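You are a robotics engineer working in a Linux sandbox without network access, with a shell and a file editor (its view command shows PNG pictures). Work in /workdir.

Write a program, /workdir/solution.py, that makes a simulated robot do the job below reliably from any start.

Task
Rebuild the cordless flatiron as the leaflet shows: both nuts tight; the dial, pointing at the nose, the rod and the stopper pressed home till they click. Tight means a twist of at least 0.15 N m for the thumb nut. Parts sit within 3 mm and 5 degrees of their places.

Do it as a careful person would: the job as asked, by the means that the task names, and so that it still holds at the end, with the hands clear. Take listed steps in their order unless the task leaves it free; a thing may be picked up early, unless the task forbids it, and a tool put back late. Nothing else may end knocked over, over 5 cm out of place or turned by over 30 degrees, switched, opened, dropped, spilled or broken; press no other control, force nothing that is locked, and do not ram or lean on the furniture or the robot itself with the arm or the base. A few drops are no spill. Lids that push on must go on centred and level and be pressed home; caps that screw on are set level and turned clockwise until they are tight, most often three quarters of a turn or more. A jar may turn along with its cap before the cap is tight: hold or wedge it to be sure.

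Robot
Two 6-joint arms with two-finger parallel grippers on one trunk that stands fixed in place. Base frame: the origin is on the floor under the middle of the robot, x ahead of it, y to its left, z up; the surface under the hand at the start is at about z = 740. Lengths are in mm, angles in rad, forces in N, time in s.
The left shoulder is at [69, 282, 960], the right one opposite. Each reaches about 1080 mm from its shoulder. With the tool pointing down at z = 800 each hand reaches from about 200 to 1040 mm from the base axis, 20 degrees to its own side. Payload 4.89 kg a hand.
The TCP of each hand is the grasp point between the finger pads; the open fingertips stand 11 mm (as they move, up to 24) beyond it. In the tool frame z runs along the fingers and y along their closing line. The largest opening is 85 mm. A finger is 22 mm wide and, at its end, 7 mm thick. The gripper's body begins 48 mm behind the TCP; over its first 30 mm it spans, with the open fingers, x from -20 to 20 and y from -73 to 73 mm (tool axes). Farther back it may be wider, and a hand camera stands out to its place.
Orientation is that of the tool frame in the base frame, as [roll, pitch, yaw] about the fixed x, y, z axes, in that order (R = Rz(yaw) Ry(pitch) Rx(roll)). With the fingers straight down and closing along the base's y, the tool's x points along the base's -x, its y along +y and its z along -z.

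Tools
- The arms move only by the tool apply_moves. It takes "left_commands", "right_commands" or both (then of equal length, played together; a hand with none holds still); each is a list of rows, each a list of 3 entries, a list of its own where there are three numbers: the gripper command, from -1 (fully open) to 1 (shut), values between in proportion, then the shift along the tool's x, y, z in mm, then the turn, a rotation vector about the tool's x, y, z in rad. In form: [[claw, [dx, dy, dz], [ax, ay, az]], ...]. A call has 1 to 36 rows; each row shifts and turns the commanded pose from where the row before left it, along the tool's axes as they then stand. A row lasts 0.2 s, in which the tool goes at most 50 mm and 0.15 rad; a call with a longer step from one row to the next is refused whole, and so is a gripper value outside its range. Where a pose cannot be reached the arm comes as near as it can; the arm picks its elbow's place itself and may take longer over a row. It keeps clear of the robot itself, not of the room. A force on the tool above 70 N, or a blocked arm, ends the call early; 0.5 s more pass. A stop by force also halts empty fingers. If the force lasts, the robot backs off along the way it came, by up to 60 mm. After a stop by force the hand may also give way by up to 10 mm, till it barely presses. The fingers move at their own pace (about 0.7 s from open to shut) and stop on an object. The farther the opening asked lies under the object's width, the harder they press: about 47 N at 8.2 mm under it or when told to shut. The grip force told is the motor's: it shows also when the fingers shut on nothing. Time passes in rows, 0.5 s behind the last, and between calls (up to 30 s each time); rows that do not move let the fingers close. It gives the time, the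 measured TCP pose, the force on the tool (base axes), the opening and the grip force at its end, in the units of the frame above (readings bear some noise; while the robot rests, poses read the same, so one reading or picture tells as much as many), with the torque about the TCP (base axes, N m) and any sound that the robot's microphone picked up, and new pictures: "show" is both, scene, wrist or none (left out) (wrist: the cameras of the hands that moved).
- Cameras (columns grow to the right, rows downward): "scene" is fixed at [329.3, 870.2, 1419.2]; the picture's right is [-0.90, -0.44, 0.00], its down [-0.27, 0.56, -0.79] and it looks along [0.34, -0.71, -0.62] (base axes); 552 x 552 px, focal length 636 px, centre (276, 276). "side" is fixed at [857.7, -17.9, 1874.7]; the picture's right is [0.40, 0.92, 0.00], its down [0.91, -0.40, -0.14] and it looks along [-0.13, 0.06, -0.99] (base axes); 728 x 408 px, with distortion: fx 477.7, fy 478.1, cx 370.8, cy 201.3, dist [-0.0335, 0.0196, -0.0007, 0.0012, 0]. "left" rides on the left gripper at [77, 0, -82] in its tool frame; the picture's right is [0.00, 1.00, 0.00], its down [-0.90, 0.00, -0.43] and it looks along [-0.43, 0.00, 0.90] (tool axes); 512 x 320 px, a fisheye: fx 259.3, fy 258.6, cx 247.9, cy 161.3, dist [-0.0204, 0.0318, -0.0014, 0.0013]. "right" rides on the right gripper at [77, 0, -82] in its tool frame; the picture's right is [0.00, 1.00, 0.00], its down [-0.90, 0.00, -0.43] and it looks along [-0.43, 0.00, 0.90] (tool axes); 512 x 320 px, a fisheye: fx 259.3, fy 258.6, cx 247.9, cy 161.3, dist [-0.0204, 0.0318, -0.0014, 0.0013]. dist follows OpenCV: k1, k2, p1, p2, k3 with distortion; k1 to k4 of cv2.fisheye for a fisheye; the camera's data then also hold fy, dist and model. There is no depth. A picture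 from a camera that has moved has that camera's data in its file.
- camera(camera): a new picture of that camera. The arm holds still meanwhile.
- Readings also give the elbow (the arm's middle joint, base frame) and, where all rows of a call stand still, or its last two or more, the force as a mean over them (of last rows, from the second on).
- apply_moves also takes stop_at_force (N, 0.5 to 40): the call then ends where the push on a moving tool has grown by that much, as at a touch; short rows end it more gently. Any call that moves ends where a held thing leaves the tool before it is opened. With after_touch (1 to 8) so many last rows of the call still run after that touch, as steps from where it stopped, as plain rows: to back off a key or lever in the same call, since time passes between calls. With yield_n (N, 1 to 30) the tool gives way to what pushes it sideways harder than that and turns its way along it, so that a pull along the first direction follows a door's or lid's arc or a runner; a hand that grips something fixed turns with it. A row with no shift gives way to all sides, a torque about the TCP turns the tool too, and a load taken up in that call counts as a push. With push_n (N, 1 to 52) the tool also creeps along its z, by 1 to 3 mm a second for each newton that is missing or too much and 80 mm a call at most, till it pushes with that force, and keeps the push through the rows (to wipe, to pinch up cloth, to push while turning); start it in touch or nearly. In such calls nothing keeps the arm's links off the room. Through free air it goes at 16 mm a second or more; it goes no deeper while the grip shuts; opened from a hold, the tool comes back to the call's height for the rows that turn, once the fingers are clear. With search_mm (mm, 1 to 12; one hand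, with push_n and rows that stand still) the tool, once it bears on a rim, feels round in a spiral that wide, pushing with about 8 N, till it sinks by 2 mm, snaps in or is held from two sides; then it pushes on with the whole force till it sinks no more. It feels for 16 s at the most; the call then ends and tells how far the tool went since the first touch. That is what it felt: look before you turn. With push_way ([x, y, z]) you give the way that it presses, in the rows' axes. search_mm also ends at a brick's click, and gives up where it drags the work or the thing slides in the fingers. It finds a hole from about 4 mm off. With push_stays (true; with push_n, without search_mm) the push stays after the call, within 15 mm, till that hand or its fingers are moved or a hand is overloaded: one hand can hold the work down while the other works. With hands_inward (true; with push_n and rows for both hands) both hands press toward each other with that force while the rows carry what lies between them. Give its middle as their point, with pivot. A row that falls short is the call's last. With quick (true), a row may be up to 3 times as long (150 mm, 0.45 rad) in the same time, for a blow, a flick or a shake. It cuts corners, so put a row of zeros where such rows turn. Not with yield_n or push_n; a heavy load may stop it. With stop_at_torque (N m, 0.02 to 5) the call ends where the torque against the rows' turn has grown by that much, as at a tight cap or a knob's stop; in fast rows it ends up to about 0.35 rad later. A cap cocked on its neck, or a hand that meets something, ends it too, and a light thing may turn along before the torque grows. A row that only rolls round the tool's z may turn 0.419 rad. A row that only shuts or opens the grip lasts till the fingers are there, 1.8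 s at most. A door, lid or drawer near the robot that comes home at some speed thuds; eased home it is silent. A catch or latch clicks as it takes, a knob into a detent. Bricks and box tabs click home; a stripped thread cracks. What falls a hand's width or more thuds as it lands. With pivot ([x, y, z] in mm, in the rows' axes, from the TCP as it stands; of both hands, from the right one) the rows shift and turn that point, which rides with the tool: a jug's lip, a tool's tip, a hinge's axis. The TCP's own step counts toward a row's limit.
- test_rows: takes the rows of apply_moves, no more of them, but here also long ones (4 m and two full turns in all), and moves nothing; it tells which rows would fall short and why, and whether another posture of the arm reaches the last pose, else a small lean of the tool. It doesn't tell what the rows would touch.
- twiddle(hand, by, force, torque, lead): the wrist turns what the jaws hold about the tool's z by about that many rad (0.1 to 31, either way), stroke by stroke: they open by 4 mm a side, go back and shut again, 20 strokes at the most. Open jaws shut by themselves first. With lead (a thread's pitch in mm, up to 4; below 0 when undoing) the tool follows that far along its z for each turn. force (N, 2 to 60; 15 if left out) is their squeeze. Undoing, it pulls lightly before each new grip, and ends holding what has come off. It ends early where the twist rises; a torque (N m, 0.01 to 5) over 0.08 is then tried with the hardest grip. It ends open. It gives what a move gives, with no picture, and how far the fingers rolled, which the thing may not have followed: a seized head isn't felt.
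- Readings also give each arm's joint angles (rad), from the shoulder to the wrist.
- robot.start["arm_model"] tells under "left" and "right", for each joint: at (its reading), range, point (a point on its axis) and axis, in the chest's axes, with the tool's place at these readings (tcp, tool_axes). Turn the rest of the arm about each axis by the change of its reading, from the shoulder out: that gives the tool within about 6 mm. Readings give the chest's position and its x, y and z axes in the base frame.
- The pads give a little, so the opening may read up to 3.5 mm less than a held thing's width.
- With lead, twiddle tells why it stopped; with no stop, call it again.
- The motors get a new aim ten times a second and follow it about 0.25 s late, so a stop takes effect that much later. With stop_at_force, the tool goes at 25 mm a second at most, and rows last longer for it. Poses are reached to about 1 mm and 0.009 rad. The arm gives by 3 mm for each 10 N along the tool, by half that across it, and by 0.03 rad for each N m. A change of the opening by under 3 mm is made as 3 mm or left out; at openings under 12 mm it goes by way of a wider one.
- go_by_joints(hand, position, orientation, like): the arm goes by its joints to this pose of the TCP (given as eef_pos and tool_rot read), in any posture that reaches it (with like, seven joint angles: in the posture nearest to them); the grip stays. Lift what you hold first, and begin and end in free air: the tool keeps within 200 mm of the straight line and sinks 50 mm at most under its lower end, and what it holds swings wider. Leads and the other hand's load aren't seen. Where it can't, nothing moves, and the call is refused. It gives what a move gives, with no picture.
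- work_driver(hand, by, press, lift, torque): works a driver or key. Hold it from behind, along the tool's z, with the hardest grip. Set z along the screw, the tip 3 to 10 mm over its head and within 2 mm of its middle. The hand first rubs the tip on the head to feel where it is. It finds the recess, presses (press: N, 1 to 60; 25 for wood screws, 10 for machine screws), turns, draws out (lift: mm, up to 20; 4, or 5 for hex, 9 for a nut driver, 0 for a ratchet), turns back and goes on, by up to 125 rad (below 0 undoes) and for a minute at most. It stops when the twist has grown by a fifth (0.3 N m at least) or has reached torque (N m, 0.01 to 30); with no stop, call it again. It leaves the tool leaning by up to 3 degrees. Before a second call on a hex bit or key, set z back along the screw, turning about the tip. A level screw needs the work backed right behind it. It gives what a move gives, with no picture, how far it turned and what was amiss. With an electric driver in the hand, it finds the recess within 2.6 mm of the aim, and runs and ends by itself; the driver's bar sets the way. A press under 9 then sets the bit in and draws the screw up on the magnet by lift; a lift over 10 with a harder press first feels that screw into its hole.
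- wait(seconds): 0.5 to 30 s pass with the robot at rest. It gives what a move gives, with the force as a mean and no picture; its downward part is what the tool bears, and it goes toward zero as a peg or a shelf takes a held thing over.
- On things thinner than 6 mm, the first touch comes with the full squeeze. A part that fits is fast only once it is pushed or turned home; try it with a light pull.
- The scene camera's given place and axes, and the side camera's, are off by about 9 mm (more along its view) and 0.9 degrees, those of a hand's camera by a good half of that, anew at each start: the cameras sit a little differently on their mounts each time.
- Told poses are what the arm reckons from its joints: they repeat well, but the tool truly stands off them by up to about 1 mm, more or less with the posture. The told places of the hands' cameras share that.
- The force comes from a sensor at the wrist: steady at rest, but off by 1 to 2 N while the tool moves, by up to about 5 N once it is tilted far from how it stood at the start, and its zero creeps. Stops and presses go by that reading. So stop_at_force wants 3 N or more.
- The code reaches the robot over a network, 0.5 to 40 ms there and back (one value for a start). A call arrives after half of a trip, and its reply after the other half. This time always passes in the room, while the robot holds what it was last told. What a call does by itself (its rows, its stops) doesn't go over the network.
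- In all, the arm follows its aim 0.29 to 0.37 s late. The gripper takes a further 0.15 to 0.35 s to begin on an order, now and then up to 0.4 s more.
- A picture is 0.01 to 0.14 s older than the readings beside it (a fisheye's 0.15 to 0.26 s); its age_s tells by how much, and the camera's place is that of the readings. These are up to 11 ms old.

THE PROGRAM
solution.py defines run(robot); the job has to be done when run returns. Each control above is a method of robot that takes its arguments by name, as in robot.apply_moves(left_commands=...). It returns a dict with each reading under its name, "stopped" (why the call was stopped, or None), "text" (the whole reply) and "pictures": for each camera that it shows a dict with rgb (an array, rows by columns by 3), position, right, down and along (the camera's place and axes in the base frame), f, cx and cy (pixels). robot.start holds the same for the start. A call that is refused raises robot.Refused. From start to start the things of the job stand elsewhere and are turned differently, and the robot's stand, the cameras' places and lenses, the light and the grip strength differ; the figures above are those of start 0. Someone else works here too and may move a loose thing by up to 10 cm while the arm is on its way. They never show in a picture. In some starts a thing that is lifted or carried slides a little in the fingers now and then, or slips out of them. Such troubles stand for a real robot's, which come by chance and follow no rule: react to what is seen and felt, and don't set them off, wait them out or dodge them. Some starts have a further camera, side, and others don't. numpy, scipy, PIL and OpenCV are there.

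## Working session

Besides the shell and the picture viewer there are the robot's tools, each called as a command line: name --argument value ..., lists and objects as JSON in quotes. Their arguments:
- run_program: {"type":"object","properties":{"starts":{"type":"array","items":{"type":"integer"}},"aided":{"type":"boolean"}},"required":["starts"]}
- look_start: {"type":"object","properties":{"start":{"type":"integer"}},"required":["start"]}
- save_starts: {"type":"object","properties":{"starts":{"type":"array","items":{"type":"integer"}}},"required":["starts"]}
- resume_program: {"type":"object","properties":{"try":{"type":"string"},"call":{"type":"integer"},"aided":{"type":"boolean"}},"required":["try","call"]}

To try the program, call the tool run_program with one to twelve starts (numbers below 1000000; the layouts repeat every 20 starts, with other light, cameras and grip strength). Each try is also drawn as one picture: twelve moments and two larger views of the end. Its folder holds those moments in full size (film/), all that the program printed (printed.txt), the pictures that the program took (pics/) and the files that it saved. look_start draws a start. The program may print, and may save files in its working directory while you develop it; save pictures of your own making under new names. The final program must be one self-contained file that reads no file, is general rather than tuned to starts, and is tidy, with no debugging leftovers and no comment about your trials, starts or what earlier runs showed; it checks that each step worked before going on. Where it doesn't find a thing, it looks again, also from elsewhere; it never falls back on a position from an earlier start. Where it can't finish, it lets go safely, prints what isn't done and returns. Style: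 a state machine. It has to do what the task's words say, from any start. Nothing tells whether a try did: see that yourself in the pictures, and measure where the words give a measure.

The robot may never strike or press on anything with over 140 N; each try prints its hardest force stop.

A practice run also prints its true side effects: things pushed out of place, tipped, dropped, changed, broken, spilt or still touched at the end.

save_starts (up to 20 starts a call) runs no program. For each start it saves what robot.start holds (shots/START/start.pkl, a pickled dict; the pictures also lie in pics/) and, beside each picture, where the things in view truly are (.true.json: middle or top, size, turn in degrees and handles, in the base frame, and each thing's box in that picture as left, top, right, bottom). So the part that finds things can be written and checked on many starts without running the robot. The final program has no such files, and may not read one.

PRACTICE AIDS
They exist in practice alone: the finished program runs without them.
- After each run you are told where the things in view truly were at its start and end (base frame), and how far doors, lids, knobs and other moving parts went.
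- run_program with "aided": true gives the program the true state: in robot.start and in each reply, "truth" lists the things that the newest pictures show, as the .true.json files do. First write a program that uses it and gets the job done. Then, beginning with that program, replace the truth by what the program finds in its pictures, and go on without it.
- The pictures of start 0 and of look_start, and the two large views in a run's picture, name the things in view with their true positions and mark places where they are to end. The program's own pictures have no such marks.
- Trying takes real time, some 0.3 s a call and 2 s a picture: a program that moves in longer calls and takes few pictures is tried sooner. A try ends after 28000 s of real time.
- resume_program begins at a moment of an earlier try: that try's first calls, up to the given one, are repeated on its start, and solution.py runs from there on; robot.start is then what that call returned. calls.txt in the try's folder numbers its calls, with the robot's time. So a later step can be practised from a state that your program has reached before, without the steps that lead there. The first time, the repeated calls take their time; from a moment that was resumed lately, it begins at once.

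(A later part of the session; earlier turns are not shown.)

run_program --starts '[100,101,103,104,105,106,107,108,109,111,112,113]' --aided true

```text
start 100: the program ran to its end; ended at 1349 s after 665 calls; force stops 0; side effects: none; picture: runs/009_start100/film.png
truly, at the start (base frame, mm): soleplate middle [755.0, 92.0, 795.0], turned -172.0 degrees; steam gasket middle [698.0, -230.0, 751.0], turned 9.0 degrees; iron skirt middle [782.0, 363.0, 759.0], turned 16.0 degrees; water tank middle [687.0, 455.0, 773.0], turned 16.0 degrees; heel block middle [660.0, 545.0, 767.0], turned -43.0 degrees; iron handle middle [891.0, -202.0, 754.0], turned -78.0 degrees; thermostat dial middle [750.0, -166.0, 752.0], turned -78.0 degrees; thumb nut middle [665.0, -84.0, 748.0], turned 87.0 degrees; thumb nut middle [828.0, -216.0, 754.0], turned -78.0 degrees; anti-scale rod middle [739.0, -276.0, 754.0], turned 40.0 degrees; filler stopper middle [681.0, -274.0, 757.0], turned 168.0 degrees; housing tray middle [768.0, 411.0, 745.0], turned -74.0 degrees; leaflet middle [1026.0, 100.0, 873.0], turned -90.0 degrees
truly, at the end (base frame, mm): soleplate middle [591.0, 59.0, 795.0], turned -4.0 degrees; steam gasket middle [570.0, 60.0, 755.0], turned 14.0 degrees; iron skirt middle [592.0, 59.0, 763.0], turned -4.0 degrees; water tank middle [541.0, 62.0, 797.0], turned -5.0 degrees; heel block middle [690.0, 52.0, 797.0], turned -4.0 degrees; iron handle middle [617.0, 57.0, 833.0], turned -4.0 degrees; thermostat dial middle [630.0, 56.0, 777.0], turned -4.0 degrees; thumb nut middle [543.0, 62.0, 849.0], turned 51.0 degrees; thumb nut middle [689.0, 52.0, 849.0], turned 158.0 degrees; anti-scale rod middle [571.0, 60.0, 831.0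], turned 166.0 degrees; filler stopper middle [511.0, 65.0, 801.0], turned -122.0 degrees
The iron is rebuilt: both nuts are tight; the dial, the stopper and the rod have clicked.

start 101: the program ran to its end; ended at 423 s after 274 calls; force stops 0; side effects: none; picture: runs/009_start101/film.png
truly, at the start (base frame, mm): soleplate middle [727.0, 29.0, 795.0], turned 12.0 degrees; steam gasket middle [541.0, -274.0, 750.0], turned -68.0 degrees; iron skirt middle [725.0, 261.0, 759.0], turned 22.0 degrees; water tank middle [621.0, 343.0, 773.0], turned 22.0 degrees; heel block middle [732.0, 482.0, 767.0], turned -1.0 degrees; iron handle middle [835.0, -313.0, 754.0], turned -78.0 degrees; thermostat dial middle [679.0, -273.0, 752.0], turned 159.0 degrees; thumb nut middle [771.0, -410.0, 754.0], turned -167.0 degrees; thumb nut middle [679.0, -380.0, 754.0], turned -62.0 degrees; anti-scale rod middle [750.0, -376.0, 754.0], turned -51.0 degrees; filler stopper middle [624.0, -422.0, 755.0], turned -81.0 degrees; housing tray middle [706.0, 307.0, 745.0], turned -68.0 degrees; fittings tray middle [737.0, -332.0, 753.0], turned -78.0 degrees
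truly, at the end (base frame, mm): soleplate middle [600.0, 0.0, 795.0], turned 0.0 degrees; steam gasket middle [541.0, -274.0, 750.0], turned -68.0 degrees; iron skirt middle [725.0, 261.0, 759.0], turned 22.0 degrees; water tank middle [621.0, 343.0, 773.0], turned 22.0 degrees; heel block middle [732.0, 482.0, 767.0], turned -1.0 degrees; iron handle middle [835.0, -313.0, 754.0], turned -78.0 degrees; thermostat dial middle [679.0, -273.0, 752.0], turned 159.0 degrees; thumb nut middle [771.0, -410.0, 754.0], turned -167.0 degrees; thumb nut middle [679.0, -380.0, 754.0], turned -62.0 degrees; anti-scale rod middle [750.0, -376.0, 754.0], turned -51.0 degrees; filler stopper middle [624.0, -422.0, 755.0], turned -81.0 degrees; housing tray middle [706.0, 307.0, 745.0], turned -68.0 degrees
Not done: gasket, skirt, dial, heel block, tank, handle, front nut, rear nut, stopper, rod (the gasket is not where it was).

start 103: the program ran to its end; ended at 1117 s after 527 calls; force stops 0; side effects: none; picture: runs/009_start103/film.png
truly, at the start (base frame, mm): soleplate middle [786.0, -41.0, 795.0], turned -12.0 degrees; steam gasket middle [720.0, -266.0, 751.0], turned -74.0 degrees; iron skirt middle [844.0, 261.0, 759.0], turned 12.0 degrees; water tank middle [755.0, 360.0, 773.0], turned 12.0 degrees; heel block middle [740.0, 475.0, 767.0], turned 39.0 degrees; iron handle middle [932.0, -278.0, 754.0], turned -74.0 degrees; thermostat dial middle [803.0, -320.0, 752.0], turned -53.0 degrees; thumb nut middle [698.0, -183.0, 748.0], turned 84.0 degrees; thumb nut middle [996.0, -239.0, 748.0], turned 11.0 degrees; anti-scale rod middle [786.0, -439.0, 756.0], turned 58.0 degrees; filler stopper middle [731.0, -405.0, 757.0], turned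 118.0 degrees
truly, at the end (base frame, mm): soleplate middle [599.0, -10.0, 795.0], turned -8.0 degrees; steam gasket middle [580.0, -7.0, 755.0], turned -66.0 degrees; iron skirt middle [600.0, -10.0, 763.0], turned -9.0 degrees; water tank middle [550.0, -2.0, 797.0], turned -9.0 degrees; heel block middle [697.0, -24.0, 797.0], turned -8.0 degrees; iron handle middle [625.0, -13.0, 833.0], turned -8.0 degrees; thermostat dial middle [638.0, -16.0, 777.0], turned -8.0 degrees; thumb nut middle [552.0, -3.0, 849.0], turned 113.0 degrees; thumb nut middle [697.0, -24.0, 849.0], turned -92.0 degrees; anti-scale rod middle [580.0, -7.0, 831.0], turned 122.0 degrees; filler stopper middle [520.0, 2.0, 801.0], turned -102.0 degrees
The iron is rebuilt: both nuts are tight; the dial, the stopper and the rod have clicked.

start 104: the program ran to its end; ended at 651 s after 446 calls; force stops 0; side effects: none; picture: runs/009_start104/film.png
truly, at the start (base frame, mm): soleplate middle [712.0, 104.0, 795.0], turned 12.0 degrees; steam gasket middle [635.0, -391.0, 745.0], turned 92.0 degrees; iron skirt middle [732.0, 311.0, 759.0], turned 7.0 degrees; water tank middle [652.0, 418.0, 773.0], turned 7.0 degrees; heel block middle [729.0, 452.0, 773.0], turned -28.0 degrees; iron handle middle [884.0, -237.0, 754.0], turned -78.0 degrees; thermostat dial middle [765.0, -254.0, 752.0], turned -92.0 degrees; thumb nut middle [728.0, -127.0, 748.0], turned -149.0 degrees; thumb nut middle [796.0, -158.0, 754.0], turned 164.0 degrees; anti-scale rod middle [828.0, -285.0, 754.0], turned -121.0 degrees; filler stopper middle [664.0, -336.0, 757.0], turned -120.0 degrees; housing tray middle [725.0, 361.0, 745.0], turned -83.0 degrees
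truly, at the end (base frame, mm): soleplate middle [733.0, 91.0, 795.0], turned 1.0 degrees; steam gasket middle [712.0, 90.0, 755.0], turned 95.0 degrees; iron skirt middle [734.0, 90.0, 763.0], turned 1.0 degrees; water tank middle [683.0, 90.0, 797.0], turned 1.0 degrees; heel block middle [832.0, 92.0, 797.0], turned -179.0 degrees; iron handle middle [759.0, 91.0, 833.0], turned 1.0 degrees; thermostat dial middle [772.0, 91.0, 777.0], turned 1.0 degrees; thumb nut middle [728.0, -127.0, 748.0], turned -149.0 degrees; thumb nut middle [685.0, 90.0, 855.0], turned -163.0 degrees; anti-scale rod middle [828.0, -285.0, 754.0], turned -121.0 degrees; filler stopper middle [664.0, -336.0, 757.0], turned -120.0 degrees
Not done: front nut, rear nut, stopper, rod (no clear way for the left arm).

start 105: the program ran to its end; ended at 1717 s after 1003 calls; force stops 0; side effects: none; picture: runs/009_start105/film.png
truly, at the start (base frame, mm): soleplate middle [727.0, -50.0, 795.0], turned 113.0 degrees; steam gasket middle [646.0, -369.0, 751.0], turned -3.0 degrees; iron skirt middle [765.0, 220.0, 759.0], turned -179.0 degrees; water tank middle [672.0, 432.0, 767.0], turned -15.0 degrees; heel block middle [790.0, 326.0, 773.0], turned 50.0 degrees; iron handle middle [874.0, -351.0, 754.0], turned -82.0 degrees; thermostat dial middle [724.0, -388.0, 752.0], turned 20.0 degrees; thumb nut middle [714.0, -274.0, 754.0], turned 37.0 degrees; thumb nut middle [802.0, -394.0, 754.0], turned 71.0 degrees; anti-scale rod middle [808.0, -469.0, 754.0], turned 143.0 degrees; filler stopper middle [665.0, -417.0, 755.0], turned 84.0 degrees; fittings tray middle [775.0, -365.0, 753.0], turned -82.0 degrees; housing tray middle [769.0, 246.0, 745.0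], turned -90.0 degrees
truly, at the end (base frame, mm): soleplate middle [600.0, -11.0, 795.0], turned 1.0 degrees; steam gasket middle [580.0, -11.0, 755.0], turned 7.0 degrees; iron skirt middle [582.0, -244.0, 754.0], turned -20.0 degrees; water tank middle [672.0, 432.0, 767.0], turned -15.0 degrees; heel block middle [790.0, 326.0, 773.0], turned 50.0 degrees; iron handle middle [874.0, -351.0, 754.0], turned -82.0 degrees; thermostat dial middle [724.0, -388.0, 752.0], turned 20.0 degrees; thumb nut middle [717.0, -275.0, 754.0], turned 37.0 degrees; thumb nut middle [802.0, -394.0, 754.0], turned 71.0 degrees; anti-scale rod middle [808.0, -469.0, 754.0], turned 143.0 degrees; filler stopper middle [665.0, -417.0, 755.0], turned 84.0 degrees
Not done: skirt, dial, heel block, tank, handle, front nut, rear nut, stopper, rod (the skirt is not where it was).

start 106: the program ran to its end; ended at 1087 s after 531 calls; force stops 0; side effects: none; picture: runs/009_start106/film.png
truly, at the start (base frame, mm): soleplate middle [651.0, 66.0, 795.0], turned -16.0 degrees; steam gasket middle [652.0, -281.0, 751.0], turned -12.0 degrees; iron skirt middle [721.0, 312.0, 759.0], turned 8.0 degrees; water tank middle [639.0, 416.0, 773.0], turned 8.0 degrees; heel block middle [688.0, 531.0, 767.0], turned 160.0 degrees; iron handle middle [837.0, -228.0, 754.0], turned -76.0 degrees; thermostat dial middle [710.0, -260.0, 752.0], turned 73.0 degrees; thumb nut middle [759.0, -180.0, 754.0], turned -76.0 degrees; thumb nut middle [774.0, -243.0, 754.0], turned -76.0 degrees; anti-scale rod middle [706.0, -389.0, 756.0], turned -79.0 degrees; filler stopper middle [642.0, -384.0, 755.0], turned 1.0 degrees; housing tray middle [713.0, 361.0,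 745.0], turned -82.0 degrees; fittings tray middle [740.0, -252.0, 753.0], turned -76.0 degrees
truly, at the end (base frame, mm): soleplate middle [602.0, 1.0, 795.0], turned -2.0 degrees; steam gasket middle [583.0, 2.0, 755.0], turned 28.0 degrees; iron skirt middle [603.0, 2.0, 763.0], turned -2.0 degrees; water tank middle [552.0, 3.0, 797.0], turned -1.0 degrees; heel block middle [702.0, -1.0, 797.0], turned 178.0 degrees; iron handle middle [628.0, 1.0, 833.0], turned -1.0 degrees; thermostat dial middle [641.0, 0.0, 777.0], turned -2.0 degrees; thumb nut middle [554.0, 3.0, 849.0], turned -123.0 degrees; thumb nut middle [701.0, -1.0, 849.0], turned -156.0 degrees; anti-scale rod middle [583.0, 2.0, 831.0], turned 149.0 degrees; filler stopper middle [523.0, 4.0, 801.0], turned 41.0 degrees; housing tray middle [713.0, 361.0, 745.0], turned -82.0 degrees
The iron is rebuilt: both nuts are tight; the dial, the stopper and the rod have clicked.

start 107: the program ran to its end; ended at 670 s after 444 calls; force stops 0; side effects: none; picture: runs/009_start107/film.png
truly, at the start (base frame, mm): soleplate middle [652.0, 158.0, 795.0], turned -8.0 degrees; steam gasket middle [548.0, -237.0, 751.0], turned 51.0 degrees; iron skirt middle [670.0, 364.0, 759.0], turned 8.0 degrees; water tank middle [589.0, 470.0, 773.0], turned 8.0 degrees; heel block middle [670.0, 507.0, 773.0], turned 135.0 degrees; iron handle middle [770.0, -179.0, 754.0], turned -77.0 degrees; thermostat dial middle [601.0, -143.0, 752.0], turned -156.0 degrees; thumb nut middle [724.0, -289.0, 754.0], turned -103.0 degrees; thumb nut middle [661.0, -111.0, 754.0], turned -145.0 degrees; anti-scale rod middle [684.0, -250.0, 754.0], turned -98.0 degrees; filler stopper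 middle [571.0, -330.0, 755.0], turned 51.0 degrees; housing tray middle [663.0, 414.0, 745.0], turned -82.0 degrees; fittings tray middle [673.0, -202.0, 753.0], turned -77.0 degrees
truly, at the end (base frame, mm): soleplate middle [676.0, 159.0, 795.0], turned 0.0 degrees; steam gasket middle [656.0, 159.0, 755.0], turned 53.0 degrees; iron skirt middle [677.0, 159.0, 763.0], turned 1.0 degrees; water tank middle [625.0, 159.0, 797.0], turned 1.0 degrees; heel block middle [775.0, 161.0, 797.0], turned 1.0 degrees; iron handle middle [701.0, 160.0, 833.0], turned 1.0 degrees; thermostat dial middle [715.0, 160.0, 777.0], turned 1.0 degrees; thumb nut middle [628.0, 159.0, 855.0], turned -76.0 degrees; thumb nut middle [661.0, -111.0, 754.0], turned -145.0 degrees; anti-scale rod middle [686.0, -250.0, 754.0], turned -42.0 degrees; filler stopper middle [571.0, -330.0, 755.0], turned 51.0 degrees; housing tray middle [663.0, 414.0, 745.0], turned -82.0 degrees; fittings tray middle [673.0, -202.0, 753.0], turned -77.0 degrees
Not done: front nut, rear nut, stopper, rod (no clear way for the left arm).

start 108: the program ran to its end; ended at 1113 s after 514 calls; force stops 0; side effects: none; picture: runs/009_start108/film.png
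truly, at the start (base frame, mm): soleplate middle [824.0, -28.0, 795.0], turned 13.0 degrees; steam gasket middle [736.0, -354.0, 751.0], turned -4.0 degrees; iron skirt middle [844.0, 261.0, 759.0], turned 12.0 degrees; water tank middle [755.0, 360.0, 773.0], turned 12.0 degrees; heel block middle [740.0, 514.0, 767.0], turned -169.0 degrees; iron handle middle [930.0, -277.0, 754.0], turned -73.0 degrees; thermostat dial middle [755.0, -174.0, 746.0], turned 8.0 degrees; thumb nut middle [802.0, -326.0, 754.0], turned 120.0 degrees; thumb nut middle [792.0, -379.0, 754.0], turned -57.0 degrees; anti-scale rod middle [866.0, -318.0, 754.0], turned -154.0 degrees; filler stopper middle [753.0, -304.0, 755.0], turned -2.0 degrees; fittings tray middle [834.0, -305.0, 753.0], turned -73.0 degrees; housing tray middle [833.0, 310.0, 745.0], turned -78.0 degrees
truly, at the end (base frame, mm): soleplate middle [602.0, -1.0, 795.0], turned 1.0 degrees; steam gasket middle [582.0, -1.0, 755.0], turned 64.0 degrees; iron skirt middle [603.0, -1.0, 763.0], turned 1.0 degrees; water tank middle [552.0, -2.0, 797.0], turned 0.0 degrees; heel block middle [701.0, 0.0, 797.0], turned -179.0 degrees; iron handle middle [628.0, 0.0, 833.0], turned 1.0 degrees; thermostat dial middle [641.0, -1.0, 777.0], turned 0.0 degrees; thumb nut middle [554.0, -2.0, 849.0], turned 122.0 degrees; thumb nut middle [701.0, 0.0, 849.0], turned -146.0 degrees; anti-scale rod middle [583.0, -1.0, 831.0], turned 172.0 degrees; filler stopper middle [522.0, -2.0, 801.0], turned 61.0 degrees
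The iron is rebuilt: both nuts are tight; the dial, the stopper and the rod have clicked.

start 109: the program ran to its end; ended at 1308 s after 777 calls; force stops 0; side effects: none; picture: runs/009_start109/film.png
truly, at the start (base frame, mm): soleplate middle [653.0, 18.0, 795.0], turned 145.0 degrees; steam gasket middle [561.0, -358.0, 751.0], turned 170.0 degrees; iron skirt middle [694.0, 261.0, 759.0], turned 12.0 degrees; water tank middle [729.0, 406.0, 773.0], turned -168.0 degrees; heel block middle [567.0, 455.0, 767.0], turned 12.0 degrees; iron handle middle [776.0, -311.0, 754.0], turned -78.0 degrees; thermostat dial middle [623.0, -267.0, 752.0], turned 5.0 degrees; thumb nut middle [678.0, -316.0, 754.0], turned -109.0 degrees; thumb nut middle [631.0, -338.0, 754.0], turned -174.0 degrees; anti-scale rod middle [710.0, -435.0, 756.0], turned 94.0 degrees; filler stopper middle [580.0, -387.0, 755.0], turned -156.0 degrees; housing tray middle [683.0, 310.0, 745.0], turned -78.0 degrees; fittings tray middle [678.0, -332.0, 753.0], turned -78.0 degrees; leaflet middle [926.0, 0.0, 873.0], turned -90.0 degrees
truly, at the end (base frame, mm): soleplate middle [602.0, 8.0, 795.0], turned 2.0 degrees; steam gasket middle [581.0, 7.0, 779.0], turned -140.0 degrees; iron skirt middle [694.0, 261.0, 759.0], turned 12.0 degrees; water tank middle [729.0, 406.0, 773.0], turned -168.0 degrees; heel block middle [567.0, 455.0, 767.0], turned 12.0 degrees; iron handle middle [776.0, -311.0, 754.0], turned -78.0 degrees; thermostat dial middle [623.0, -267.0, 752.0], turned 5.0 degrees; thumb nut middle [678.0, -316.0, 754.0], turned -109.0 degrees; thumb nut middle [631.0, -338.0, 754.0], turned -174.0 degrees; anti-scale rod middle [710.0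, -435.0, 756.0], turned 94.0 degrees; filler stopper middle [580.0, -387.0, 755.0], turned -156.0 degrees; fittings tray middle [678.0, -332.0, 753.0], turned -78.0 degrees; housing tray middle [683.0, 310.0, 745.0], turned -78.0 degrees
Not done: gasket, skirt, dial, heel block, tank, handle, front nut, rear nut, stopper, rod (the gasket is nowhere to be seen).

start 111: the program ran to its end; ended at 369 s after 207 calls; force stops 0; side effects: none; picture: runs/009_start111/film.png
truly, at the start (base frame, mm): soleplate middle [646.0, 52.0, 795.0], turned -23.0 degrees; steam gasket middle [576.0, -297.0, 751.0], turned -104.0 degrees; iron skirt middle [646.0, 310.0, 759.0], turned 15.0 degrees; water tank middle [553.0, 405.0, 773.0], turned 15.0 degrees; heel block middle [689.0, 440.0, 773.0], turned -75.0 degrees; iron handle middle [780.0, -239.0, 754.0], turned -78.0 degrees; thermostat dial middle [629.0, -239.0, 752.0], turned -152.0 degrees; thumb nut middle [708.0, -363.0, 754.0], turned -123.0 degrees; thumb nut middle [642.0, -126.0, 748.0], turned 98.0 degrees; anti-scale rod middle [674.0, -292.0, 754.0], turned -51.0 degrees; filler stopper middle [545.0, -428.0, 749.0], turned 33.0 degrees; fittings tray middle [682.0, -260.0, 753.0], turned -78.0 degrees; housing tray middle [633.0, 358.0, 745.0], turned -75.0 degrees
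truly, at the end (base frame, mm): soleplate middle [646.0, 52.0, 795.0], turned -23.0 degrees; steam gasket middle [576.0, -297.0, 751.0], turned -104.0 degrees; iron skirt middle [646.0, 310.0, 759.0], turned 15.0 degrees; water tank middle [553.0, 405.0, 773.0], turned 15.0 degrees; heel block middle [689.0, 440.0, 773.0], turned -75.0 degrees; iron handle middle [780.0, -239.0, 754.0], turned -78.0 degrees; thermostat dial middle [629.0, -239.0, 752.0], turned -152.0 degrees; thumb nut middle [708.0, -363.0, 754.0], turned -123.0 degrees; thumb nut middle [642.0, -126.0, 748.0], turned 98.0 degrees; anti-scale rod middle [674.0, -292.0, 754.0], turned -51.0 degrees; filler stopper middle [545.0, -428.0, 749.0], turned 33.0 degrees; housing tray middle [633.0, 358.0, 745.0], turned -75.0 degrees; fittings tray middle [682.0, -260.0, 753.0], turned -78.0 degrees
Not done: soleplate, gasket, skirt, dial, heel block, tank, handle, front nut, rear nut, stopper, rod (the soleplate is not where it was).

start 112: the program ran to its end; ended at 1089 s after 491 calls; force stops 0; side effects: none; picture: runs/009_start112/film.png
truly, at the start (base frame, mm): soleplate middle [655.0, 25.0, 795.0], turned -23.0 degrees; steam gasket middle [569.0, -312.0, 751.0], turned 30.0 degrees; iron skirt middle [628.0, 263.0, 759.0], turned 4.0 degrees; water tank middle [554.0, 373.0, 773.0], turned 4.0 degrees; heel block middle [564.0, 484.0, 767.0], turned -159.0 degrees; iron handle middle [776.0, -279.0, 754.0], turned 96.0 degrees; thermostat dial middle [610.0, -251.0, 752.0], turned 167.0 degrees; thumb nut middle [578.0, -180.0, 748.0], turned 110.0 degrees; thumb nut middle [728.0, -382.0, 754.0], turned 112.0 degrees; anti-scale rod middle [620.0, -324.0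, 754.0], turned 56.0 degrees; filler stopper middle [517.0, -423.0, 749.0], turned -103.0 degrees; fittings tray middle [678.0, -305.0, 753.0], turned -82.0 degrees; housing tray middle [624.0, 313.0, 745.0], turned -86.0 degrees
truly, at the end (base frame, mm): soleplate middle [600.0, -2.0, 795.0], turned 0.0 degrees; steam gasket middle [581.0, -1.0, 755.0], turned 45.0 degrees; iron skirt middle [601.0, -2.0, 763.0], turned -1.0 degrees; water tank middle [550.0, -1.0, 797.0], turned -1.0 degrees; heel block middle [700.0, -2.0, 797.0], turned 179.0 degrees; iron handle middle [626.0, -2.0, 833.0], turned -1.0 degrees; thermostat dial middle [639.0, -2.0, 777.0], turned -1.0 degrees; thumb nut middle [552.0, -1.0, 849.0], turned 76.0 degrees; thumb nut middle [699.0, -2.0, 849.0], turned 56.0 degrees; anti-scale rod middle [581.0, -1.0, 831.0], turned 159.0 degrees; filler stopper middle [521.0, -1.0, 801.0], turned 168.0 degrees; housing tray middle [624.0, 313.0, 745.0], turned -86.0 degrees; fittings tray middle [678.0, -305.0, 753.0], turned -82.0 degrees
The iron is rebuilt: both nuts are tight; the dial, the stopper and the rod have clicked.

start 113: the program ran to its end; ended at 1246 s after 559 calls; force stops 0; side effects: none; picture: runs/009_start113/film.png
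truly, at the start (base frame, mm): soleplate middle [831.0, 56.0, 795.0], turned 82.0 degrees; steam gasket middle [660.0, -268.0, 751.0], turned -123.0 degrees; iron skirt middle [797.0, 319.0, 759.0], turned 12.0 degrees; water tank middle [708.0, 418.0, 773.0], turned 12.0 degrees; heel block middle [782.0, 459.0, 773.0], turned -166.0 degrees; iron handle middle [873.0, -230.0, 754.0], turned -75.0 degrees; thermostat dial middle [730.0, -199.0, 752.0], turned -75.0 degrees; thumb nut middle [714.0, -268.0, 754.0], turned 113.0 degrees; thumb nut middle [808.0, -388.0, 748.0], turned 12.0 degrees; anti-scale rod middle [821.0, -316.0, 754.0], turned -89.0 degrees; filler stopper middle [695.0, -383.0, 755.0], turned -116.0 degrees; housing tray middle [785.0, 368.0, 745.0], turned -78.0 degrees; fittings tray middle [776.0, -255.0, 753.0], turned -75.0 degrees
truly, at the end (base frame, mm): soleplate middle [604.0, -2.0, 795.0], turned 0.0 degrees; steam gasket middle [584.0, -2.0, 755.0], turned -106.0 degrees; iron skirt middle [605.0, -2.0, 763.0], turned 1.0 degrees; water tank middle [554.0, -2.0, 797.0], turned 1.0 degrees; heel block middle [704.0, -1.0, 797.0], turned -179.0 degrees; iron handle middle [630.0, -1.0, 833.0], turned 1.0 degrees; thermostat dial middle [643.0, -1.0, 777.0], turned 1.0 degrees; thumb nut middle [556.0, -2.0, 849.0], turned 74.0 degrees; thumb nut middle [703.0, -1.0, 849.0], turned -35.0 degrees; anti-scale rod middle [585.0, -2.0, 831.0], turned -171.0 degrees; filler stopper middle [525.0, -3.0, 801.0], turned 150.0 degrees
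The iron is rebuilt: both nuts are tight; the dial, the stopper and the rod have clicked.
```

```bash
cd /workdir/dev; python3 sm.py 9 8
```

```text
== start100 [663] t=1345 cpu=71 FINISH  r twiddle 17.8 15.7 4.41T 17.8 15.7 6.30T
   [343] GRIP rear nut r: the fingers did not close on the rear nut
   [411] GRIP stopper r: stage -135
   [438] MOUNT stopper r: the right arm stopped on its way: the held thing left the tool
   [490] FIND rod r: the rod is not where it was
   [495] FIND rod l: the rod is not where it was
   [507] FIND rod l: the rod is not where it was
   [519] FIND rod l: the rod is not where it was
   [531] FIND rod l: the rod is not where it was
== start101 [272] t=419 cpu=35 FINISH gasket r twiddle 
   [69] FIND gasket r: the gasket is not where it was
   [74] FIND gasket r: the gasket is not where it was
   [93] FIND gasket r: the gasket is not where it was
   [112] FIND gasket r: the gasket is not where it was
   [121] FIND gasket r: the gasket is not where it was
   [140] FIND gasket r: the gasket is not where it was
   [159] FIND gasket r: the gasket is not where it was
   [178] FIND gasket r: the gasket is not where it was
== start103 [525] t=1113 cpu=49 FINISH  r twiddle 17.6 15.7 4.50T 17.8 15.7 4.81T
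   [331] GRIP rear nut r: stage -12
   [401] GRIP stopper r: stage -135
   [463] GRIP rod r: stage -90
== start104 [442] t=642 cpu=46 FINISH front nut r twiddle 
   [226] MOUNT tank l: search [0.3, -0.3, -0.6]
   [310] SCREW front nut r: no clear way for the left arm
   [321] SCREW front nut r: no clear way for the left arm
   [331] SCREW front nut r: no clear way for the left arm
   [341] SCREW front nut r: no clear way for the left arm
   [354] SCREW front nut r: no clear way for the left arm
   [367] SCREW front nut r: no clear way for the left arm
   [380] SCREW front nut r: no clear way for the left arm
== start105 [1002] t=1712 cpu=219 FINISH skirt r twiddle 
   [115] MOUNT skirt l: heard: thud | stoppe
   [115] MOUNT skirt l: the left arm stopped on its way: the held thing left the tool
   [121] FIND skirt l: the skirt is not where it was
   [202] FIND skirt r: the skirt is not where it was
   [282] FIND skirt r: the skirt is not where it was
   [362] FIND skirt r: the skirt is nowhere to be seen
   [441] FIND skirt l: the skirt is not where it was
   [522] FIND skirt r: the skirt is not where it was
== start106 [529] t=1083 cpu=52 FINISH  r twiddle 17.8 15.7 4.45T 17.9 15.7 4.83T
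   [246] GRIP handle r: the handle has moved
   [389] GRIP stopper r: stage -90
   [433] PRESS stopper r: the right arm stopped on its way: the held thing left the tool
   [440] PRESS stopper r: the right arm stopped on its way: the held thing left the tool
   [447] PRESS stopper r: the right arm stopped on its way: the held thing left the tool
   [454] PRESS stopper r: the right arm stopped on its way: the held thing left the tool
   [476] GRIP rod r: stage -105
== start107 [440] t=662 cpu=47 FINISH front nut r twiddle 
   [138] FIND dial l: the dial is not where it was
   [161] MOUNT dial r: search [-0.5, 0.2, -4.9]
   [314] SCREW front nut r: no clear way for the left arm
   [324] SCREW front nut r: no clear way for the left arm
   [337] SCREW front nut r: no clear way for the left arm
   [347] SCREW front nut r: no clear way for the left arm
   [357] SCREW front nut r: no clear way for the left arm
   [367] SCREW front nut r: no clear way for the left arm
== start108 [512] t=1109 cpu=55 FINISH  r twiddle 17.8 15.7 4.39T 17.9 15.7 4.69T
   [105] GRIP skirt l: the skirt has moved
   [197] MOUNT heel block l: search [-1.9, -0.7, -80.3]
   [391] GRIP stopper r: no clear way for the right arm
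   [395] GRIP stopper r: no clear way for the right arm
   [423] PRESS stopper r: the right arm stopped on its way: the held thing left the tool
   [431] PRESS stopper r: the right arm stopped on its way: the held thing left the tool
   [438] PRESS stopper r: the right arm stopped on its way: the held thing left the tool
   [445] PRESS stopper r: the right arm stopped on its way: the held thing left the tool
== start109 [776] t=1305 cpu=62 FINISH gasket l twiddle 
   [85] MOUNT gasket r: search [1.0, 4.1, -4.5]
   [107] GRIP gasket r: stage -12
   [107] GRIP gasket r: the fingers did not close on the gasket
   [132] MOUNT gasket r: the gasket does not show between the fingers as it should
   [137] FIND gasket r: the gasket is nowhere to be seen
   [216] FIND gasket l: the gasket is nowhere to be seen
   [296] FIND gasket l: the gasket is nowhere to be seen
   [376] FIND gasket l: the gasket is nowhere to be seen
== start111 [206] t=365 cpu=50 FINISH soleplate r twiddle 
   [47] FIND soleplate l: the soleplate is not where it was
   [52] FIND soleplate r: the soleplate is not where it was
   [66] FIND soleplate r: the soleplate is not where it was
   [80] FIND soleplate r: the soleplate is not where it was
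   [94] FIND soleplate r: the soleplate is not where it was
   [108] FIND soleplate r: the soleplate is not where it was
   [122] FIND soleplate r: the soleplate is not where it was
   [136] FIND soleplate r: the soleplate is not where it was
== start112 [489] t=1085 cpu=50 FINISH  r twiddle 17.8 15.7 4.59T 17.9 15.7 4.69T
   [107] GRIP skirt l: the skirt has moved
   [394] GRIP stopper r: stage -90
== start113 [557] t=1242 cpu=54 FINISH  r twiddle 17.8 15.7 4.45T 17.9 15.7 5.04T
   [144] MOUNT dial r: search [1.1, -0.9, -4.9]
   [272] FIND front nut r: the front nut is not where it was
   [393] GRIP stopper r: stage 90
   [437] PRESS stopper r: the right arm stopped on its way: the held thing left the tool
   [444] PRESS stopper r: the right arm stopped on its way: the held thing left the tool
   [451] PRESS stopper r: the right arm stopped on its way: the held thing left the tool
   [458] PRESS stopper r: the right arm stopped on its way: the held thing left the tool
   [475] FIND rod r: the rod is not where it was
```

```bash
cd /workdir/dev; export OMP_NUM_THREADS=1 OPENBLAS_NUM_THREADS=1; python3 rv.py 9 111:48-56 101:70-74 105:122-130 104:3,16 107:3 && echo ok; grep -A22 '^\[85\]' ../runs/009_start109/log.txt | cut -c1-220;  grep -B12 -A10 '^\[433\]' ../runs/009_start106/log.txt | cut -c1-200
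```

```text
ok
[85] t=146 cpu=23 MOUNT gasket r
  load [-0.3  0.3 -0.3] r [-0.  -0.3  0.2] 0.78 err [-0.2 -0.4 -0.3] true yaw -152.0 tilt 0
  load [-0.2  0.3 -0.3] r [-0.  -0.3  0.2] 0.78 err [ 0.  -0.4  0. ] true yaw -152.0 tilt 0
  iron [551.5   1.  740. ] 2.38 0.69 err [-0.5 -0.   0. ] true yaw 2.0 tilt 0
  load [-1.5  0.4  1.6] r [  1.1 -10.7  -0.4] 0.47 err [-1.7 -0.3  2.3] true yaw -152.0 tilt 0
  iron [551.6   1.1 740. ] 2.36 0.69 err [-0.4  0.1  0. ] true yaw 2.0 tilt 0
    [96] {'stop_at_force': 9} z 805.4 F [0.9 0.4 1.4] w 20.4 g 7.2 
    [97] {'stop_at_force': 9} z 781.3 F [0.2 0.8 8. ] w 20.4 g 7.6 
    [98] {'push_n': 7} z 780.9 F [0.6 0.7 6.3] w 20.4 g 7.1 
    [99] {'push_n': 12, 'search_mm': 4} z 776.5 F [-5.   1.2 10.1] w 20.4 g 6.8 the right tool went since the first touch: [1.0, 4.1, -4.5]
    [100] {'push_n': 7} z 776.6 F [-2.8  3.3  7.4] w 20.4 g 7.5 
    [101]  z 776.6 F [0.3 0.6 1. ] w 39.9 g 0.2 
    [103]  z 884.7 F [0.9 1.2 0.6] w 85.3 g 0.1 
[103] t=188 cpu=24 CHECK gasket r
  iron [552.9   5.  740. ] 2.64 0.66 err [-0.2  0.2  0. ] true yaw 3.0 tilt 0
  seated [ 0.5 -0.3 26.1] r[ -3.  -31.1  11.5] 0.88 err [-0.1 -0.2  1.2] true yaw -139.0 tilt 32
[107] t=194 cpu=24 GRIP gasket r
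  plan SET_DOWN pitch -12 cost 2.8 yaw 15.13 lee 0
    [110]  z 833.7 F [ 0.6 -1.7  0.1] w 39.7 g 0.0 
    [115] {'stop_at_force': 7} z 798.3 F [ 0.8 -1.1  0.5] w 39.7 g 0.0 
    [116]  z 799.8 F [-0.1 -0.7  0.4] w 18.1 g 0.1 stopped in row 1: the held thing left the tool
    [117]  z 799.7 F [ 0.3 -0.3 -0.2] w 39.9 g 0.1 
  SETBACK grip the fingers did not close on the gasket
  load [ 0.   0.  -0.6] r [-0.1  0.2  1.3] 0.59 err [ 0.9 -0.2 -0.1] true yaw 44.0 tilt 1
  load [-0.3  0.2 -0.6] r [-0.1  0.2 -0.9] 0.84 err [ 0.6  0.1 -0.1] true yaw 44.0 tilt 1
  iron [552.7  -0.1 740. ] -0.63 0.66 err [ 0.7  0.4 -0. ] true yaw -1.0 tilt 0
  load [-0.5  0.2 -0.6] r [-0.1  0.2 -1.1] 0.52 err [ 0.4  0.2 -0.8] true yaw 43.0 tilt 0
  iron [552.7  -0.  740. ] -0.64 0.64 err [ 0.8  0.4 -0. ] true yaw -1.0 tilt 0
    [425] {'stop_at_force': 9} z 826.6 F [-1.9  0.   1.7] w 16.8 g 30.9 
    [426] {'push_n': 7} z 824.9 F [-1.5 -0.2  4. ] w 16.8 g 31.6 
    [427]  z 824.0 F [-1.6  0.1  1.7] w 35.6 g 0.0 
    [429]  z 883.1 F [-1.3 -0.1  0.7] w 84.9 g 0.0 
[429] t=940 cpu=46 CHECK stopper r
  iron [552.4   0.1 740. ] -0.61 0.71 err [ 0.4  0.6 -0. ] true yaw -1.0 tilt 0
  seated [0.5 0.1 0.5] r[ 0.2 -0.4  0.6] 0.69 err [-0.2  0.5 -0.5] true yaw 42.0 tilt 0
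[433] t=944 cpu=46 PRESS stopper r
    [434]  z 837.1 F [0.1 0.6 2.5] w 0.0 g 31.8 
    [435]  z 885.4 F [ 0.2  0.9 -0.3] w 0.0 g 33.5 stopped in row 3: the held thing left the tool
  SETBACK press the right arm stopped on its way: stopped in row 3 (right hand): the held thing left the tool; the commanded pose is now the measured one
[435] t=947 cpu=46 RECOVER stopper r
    [436]  z 885.3 F [-0.1  0.8  0.1] w 85.1 g 0.0 
[436] t=949 cpu=46 CHECK stopper r
  iron [552.4   0.  740. ] -0.57 0.7 err [ 0.4  0.6 -0. ] true yaw -1.0 tilt 0
  seated [0.4 0.1 0.5] r[ 0.1 -0.2 -2.7] 0.66 err [-0.2  0.4 -0.5] true yaw 43.0 tilt 0
[440] t=952 cpu=46 PRESS stopper r
    [441]  z 836.9 F [0.  1.  2.5] w 0.0 g 32.0 
```

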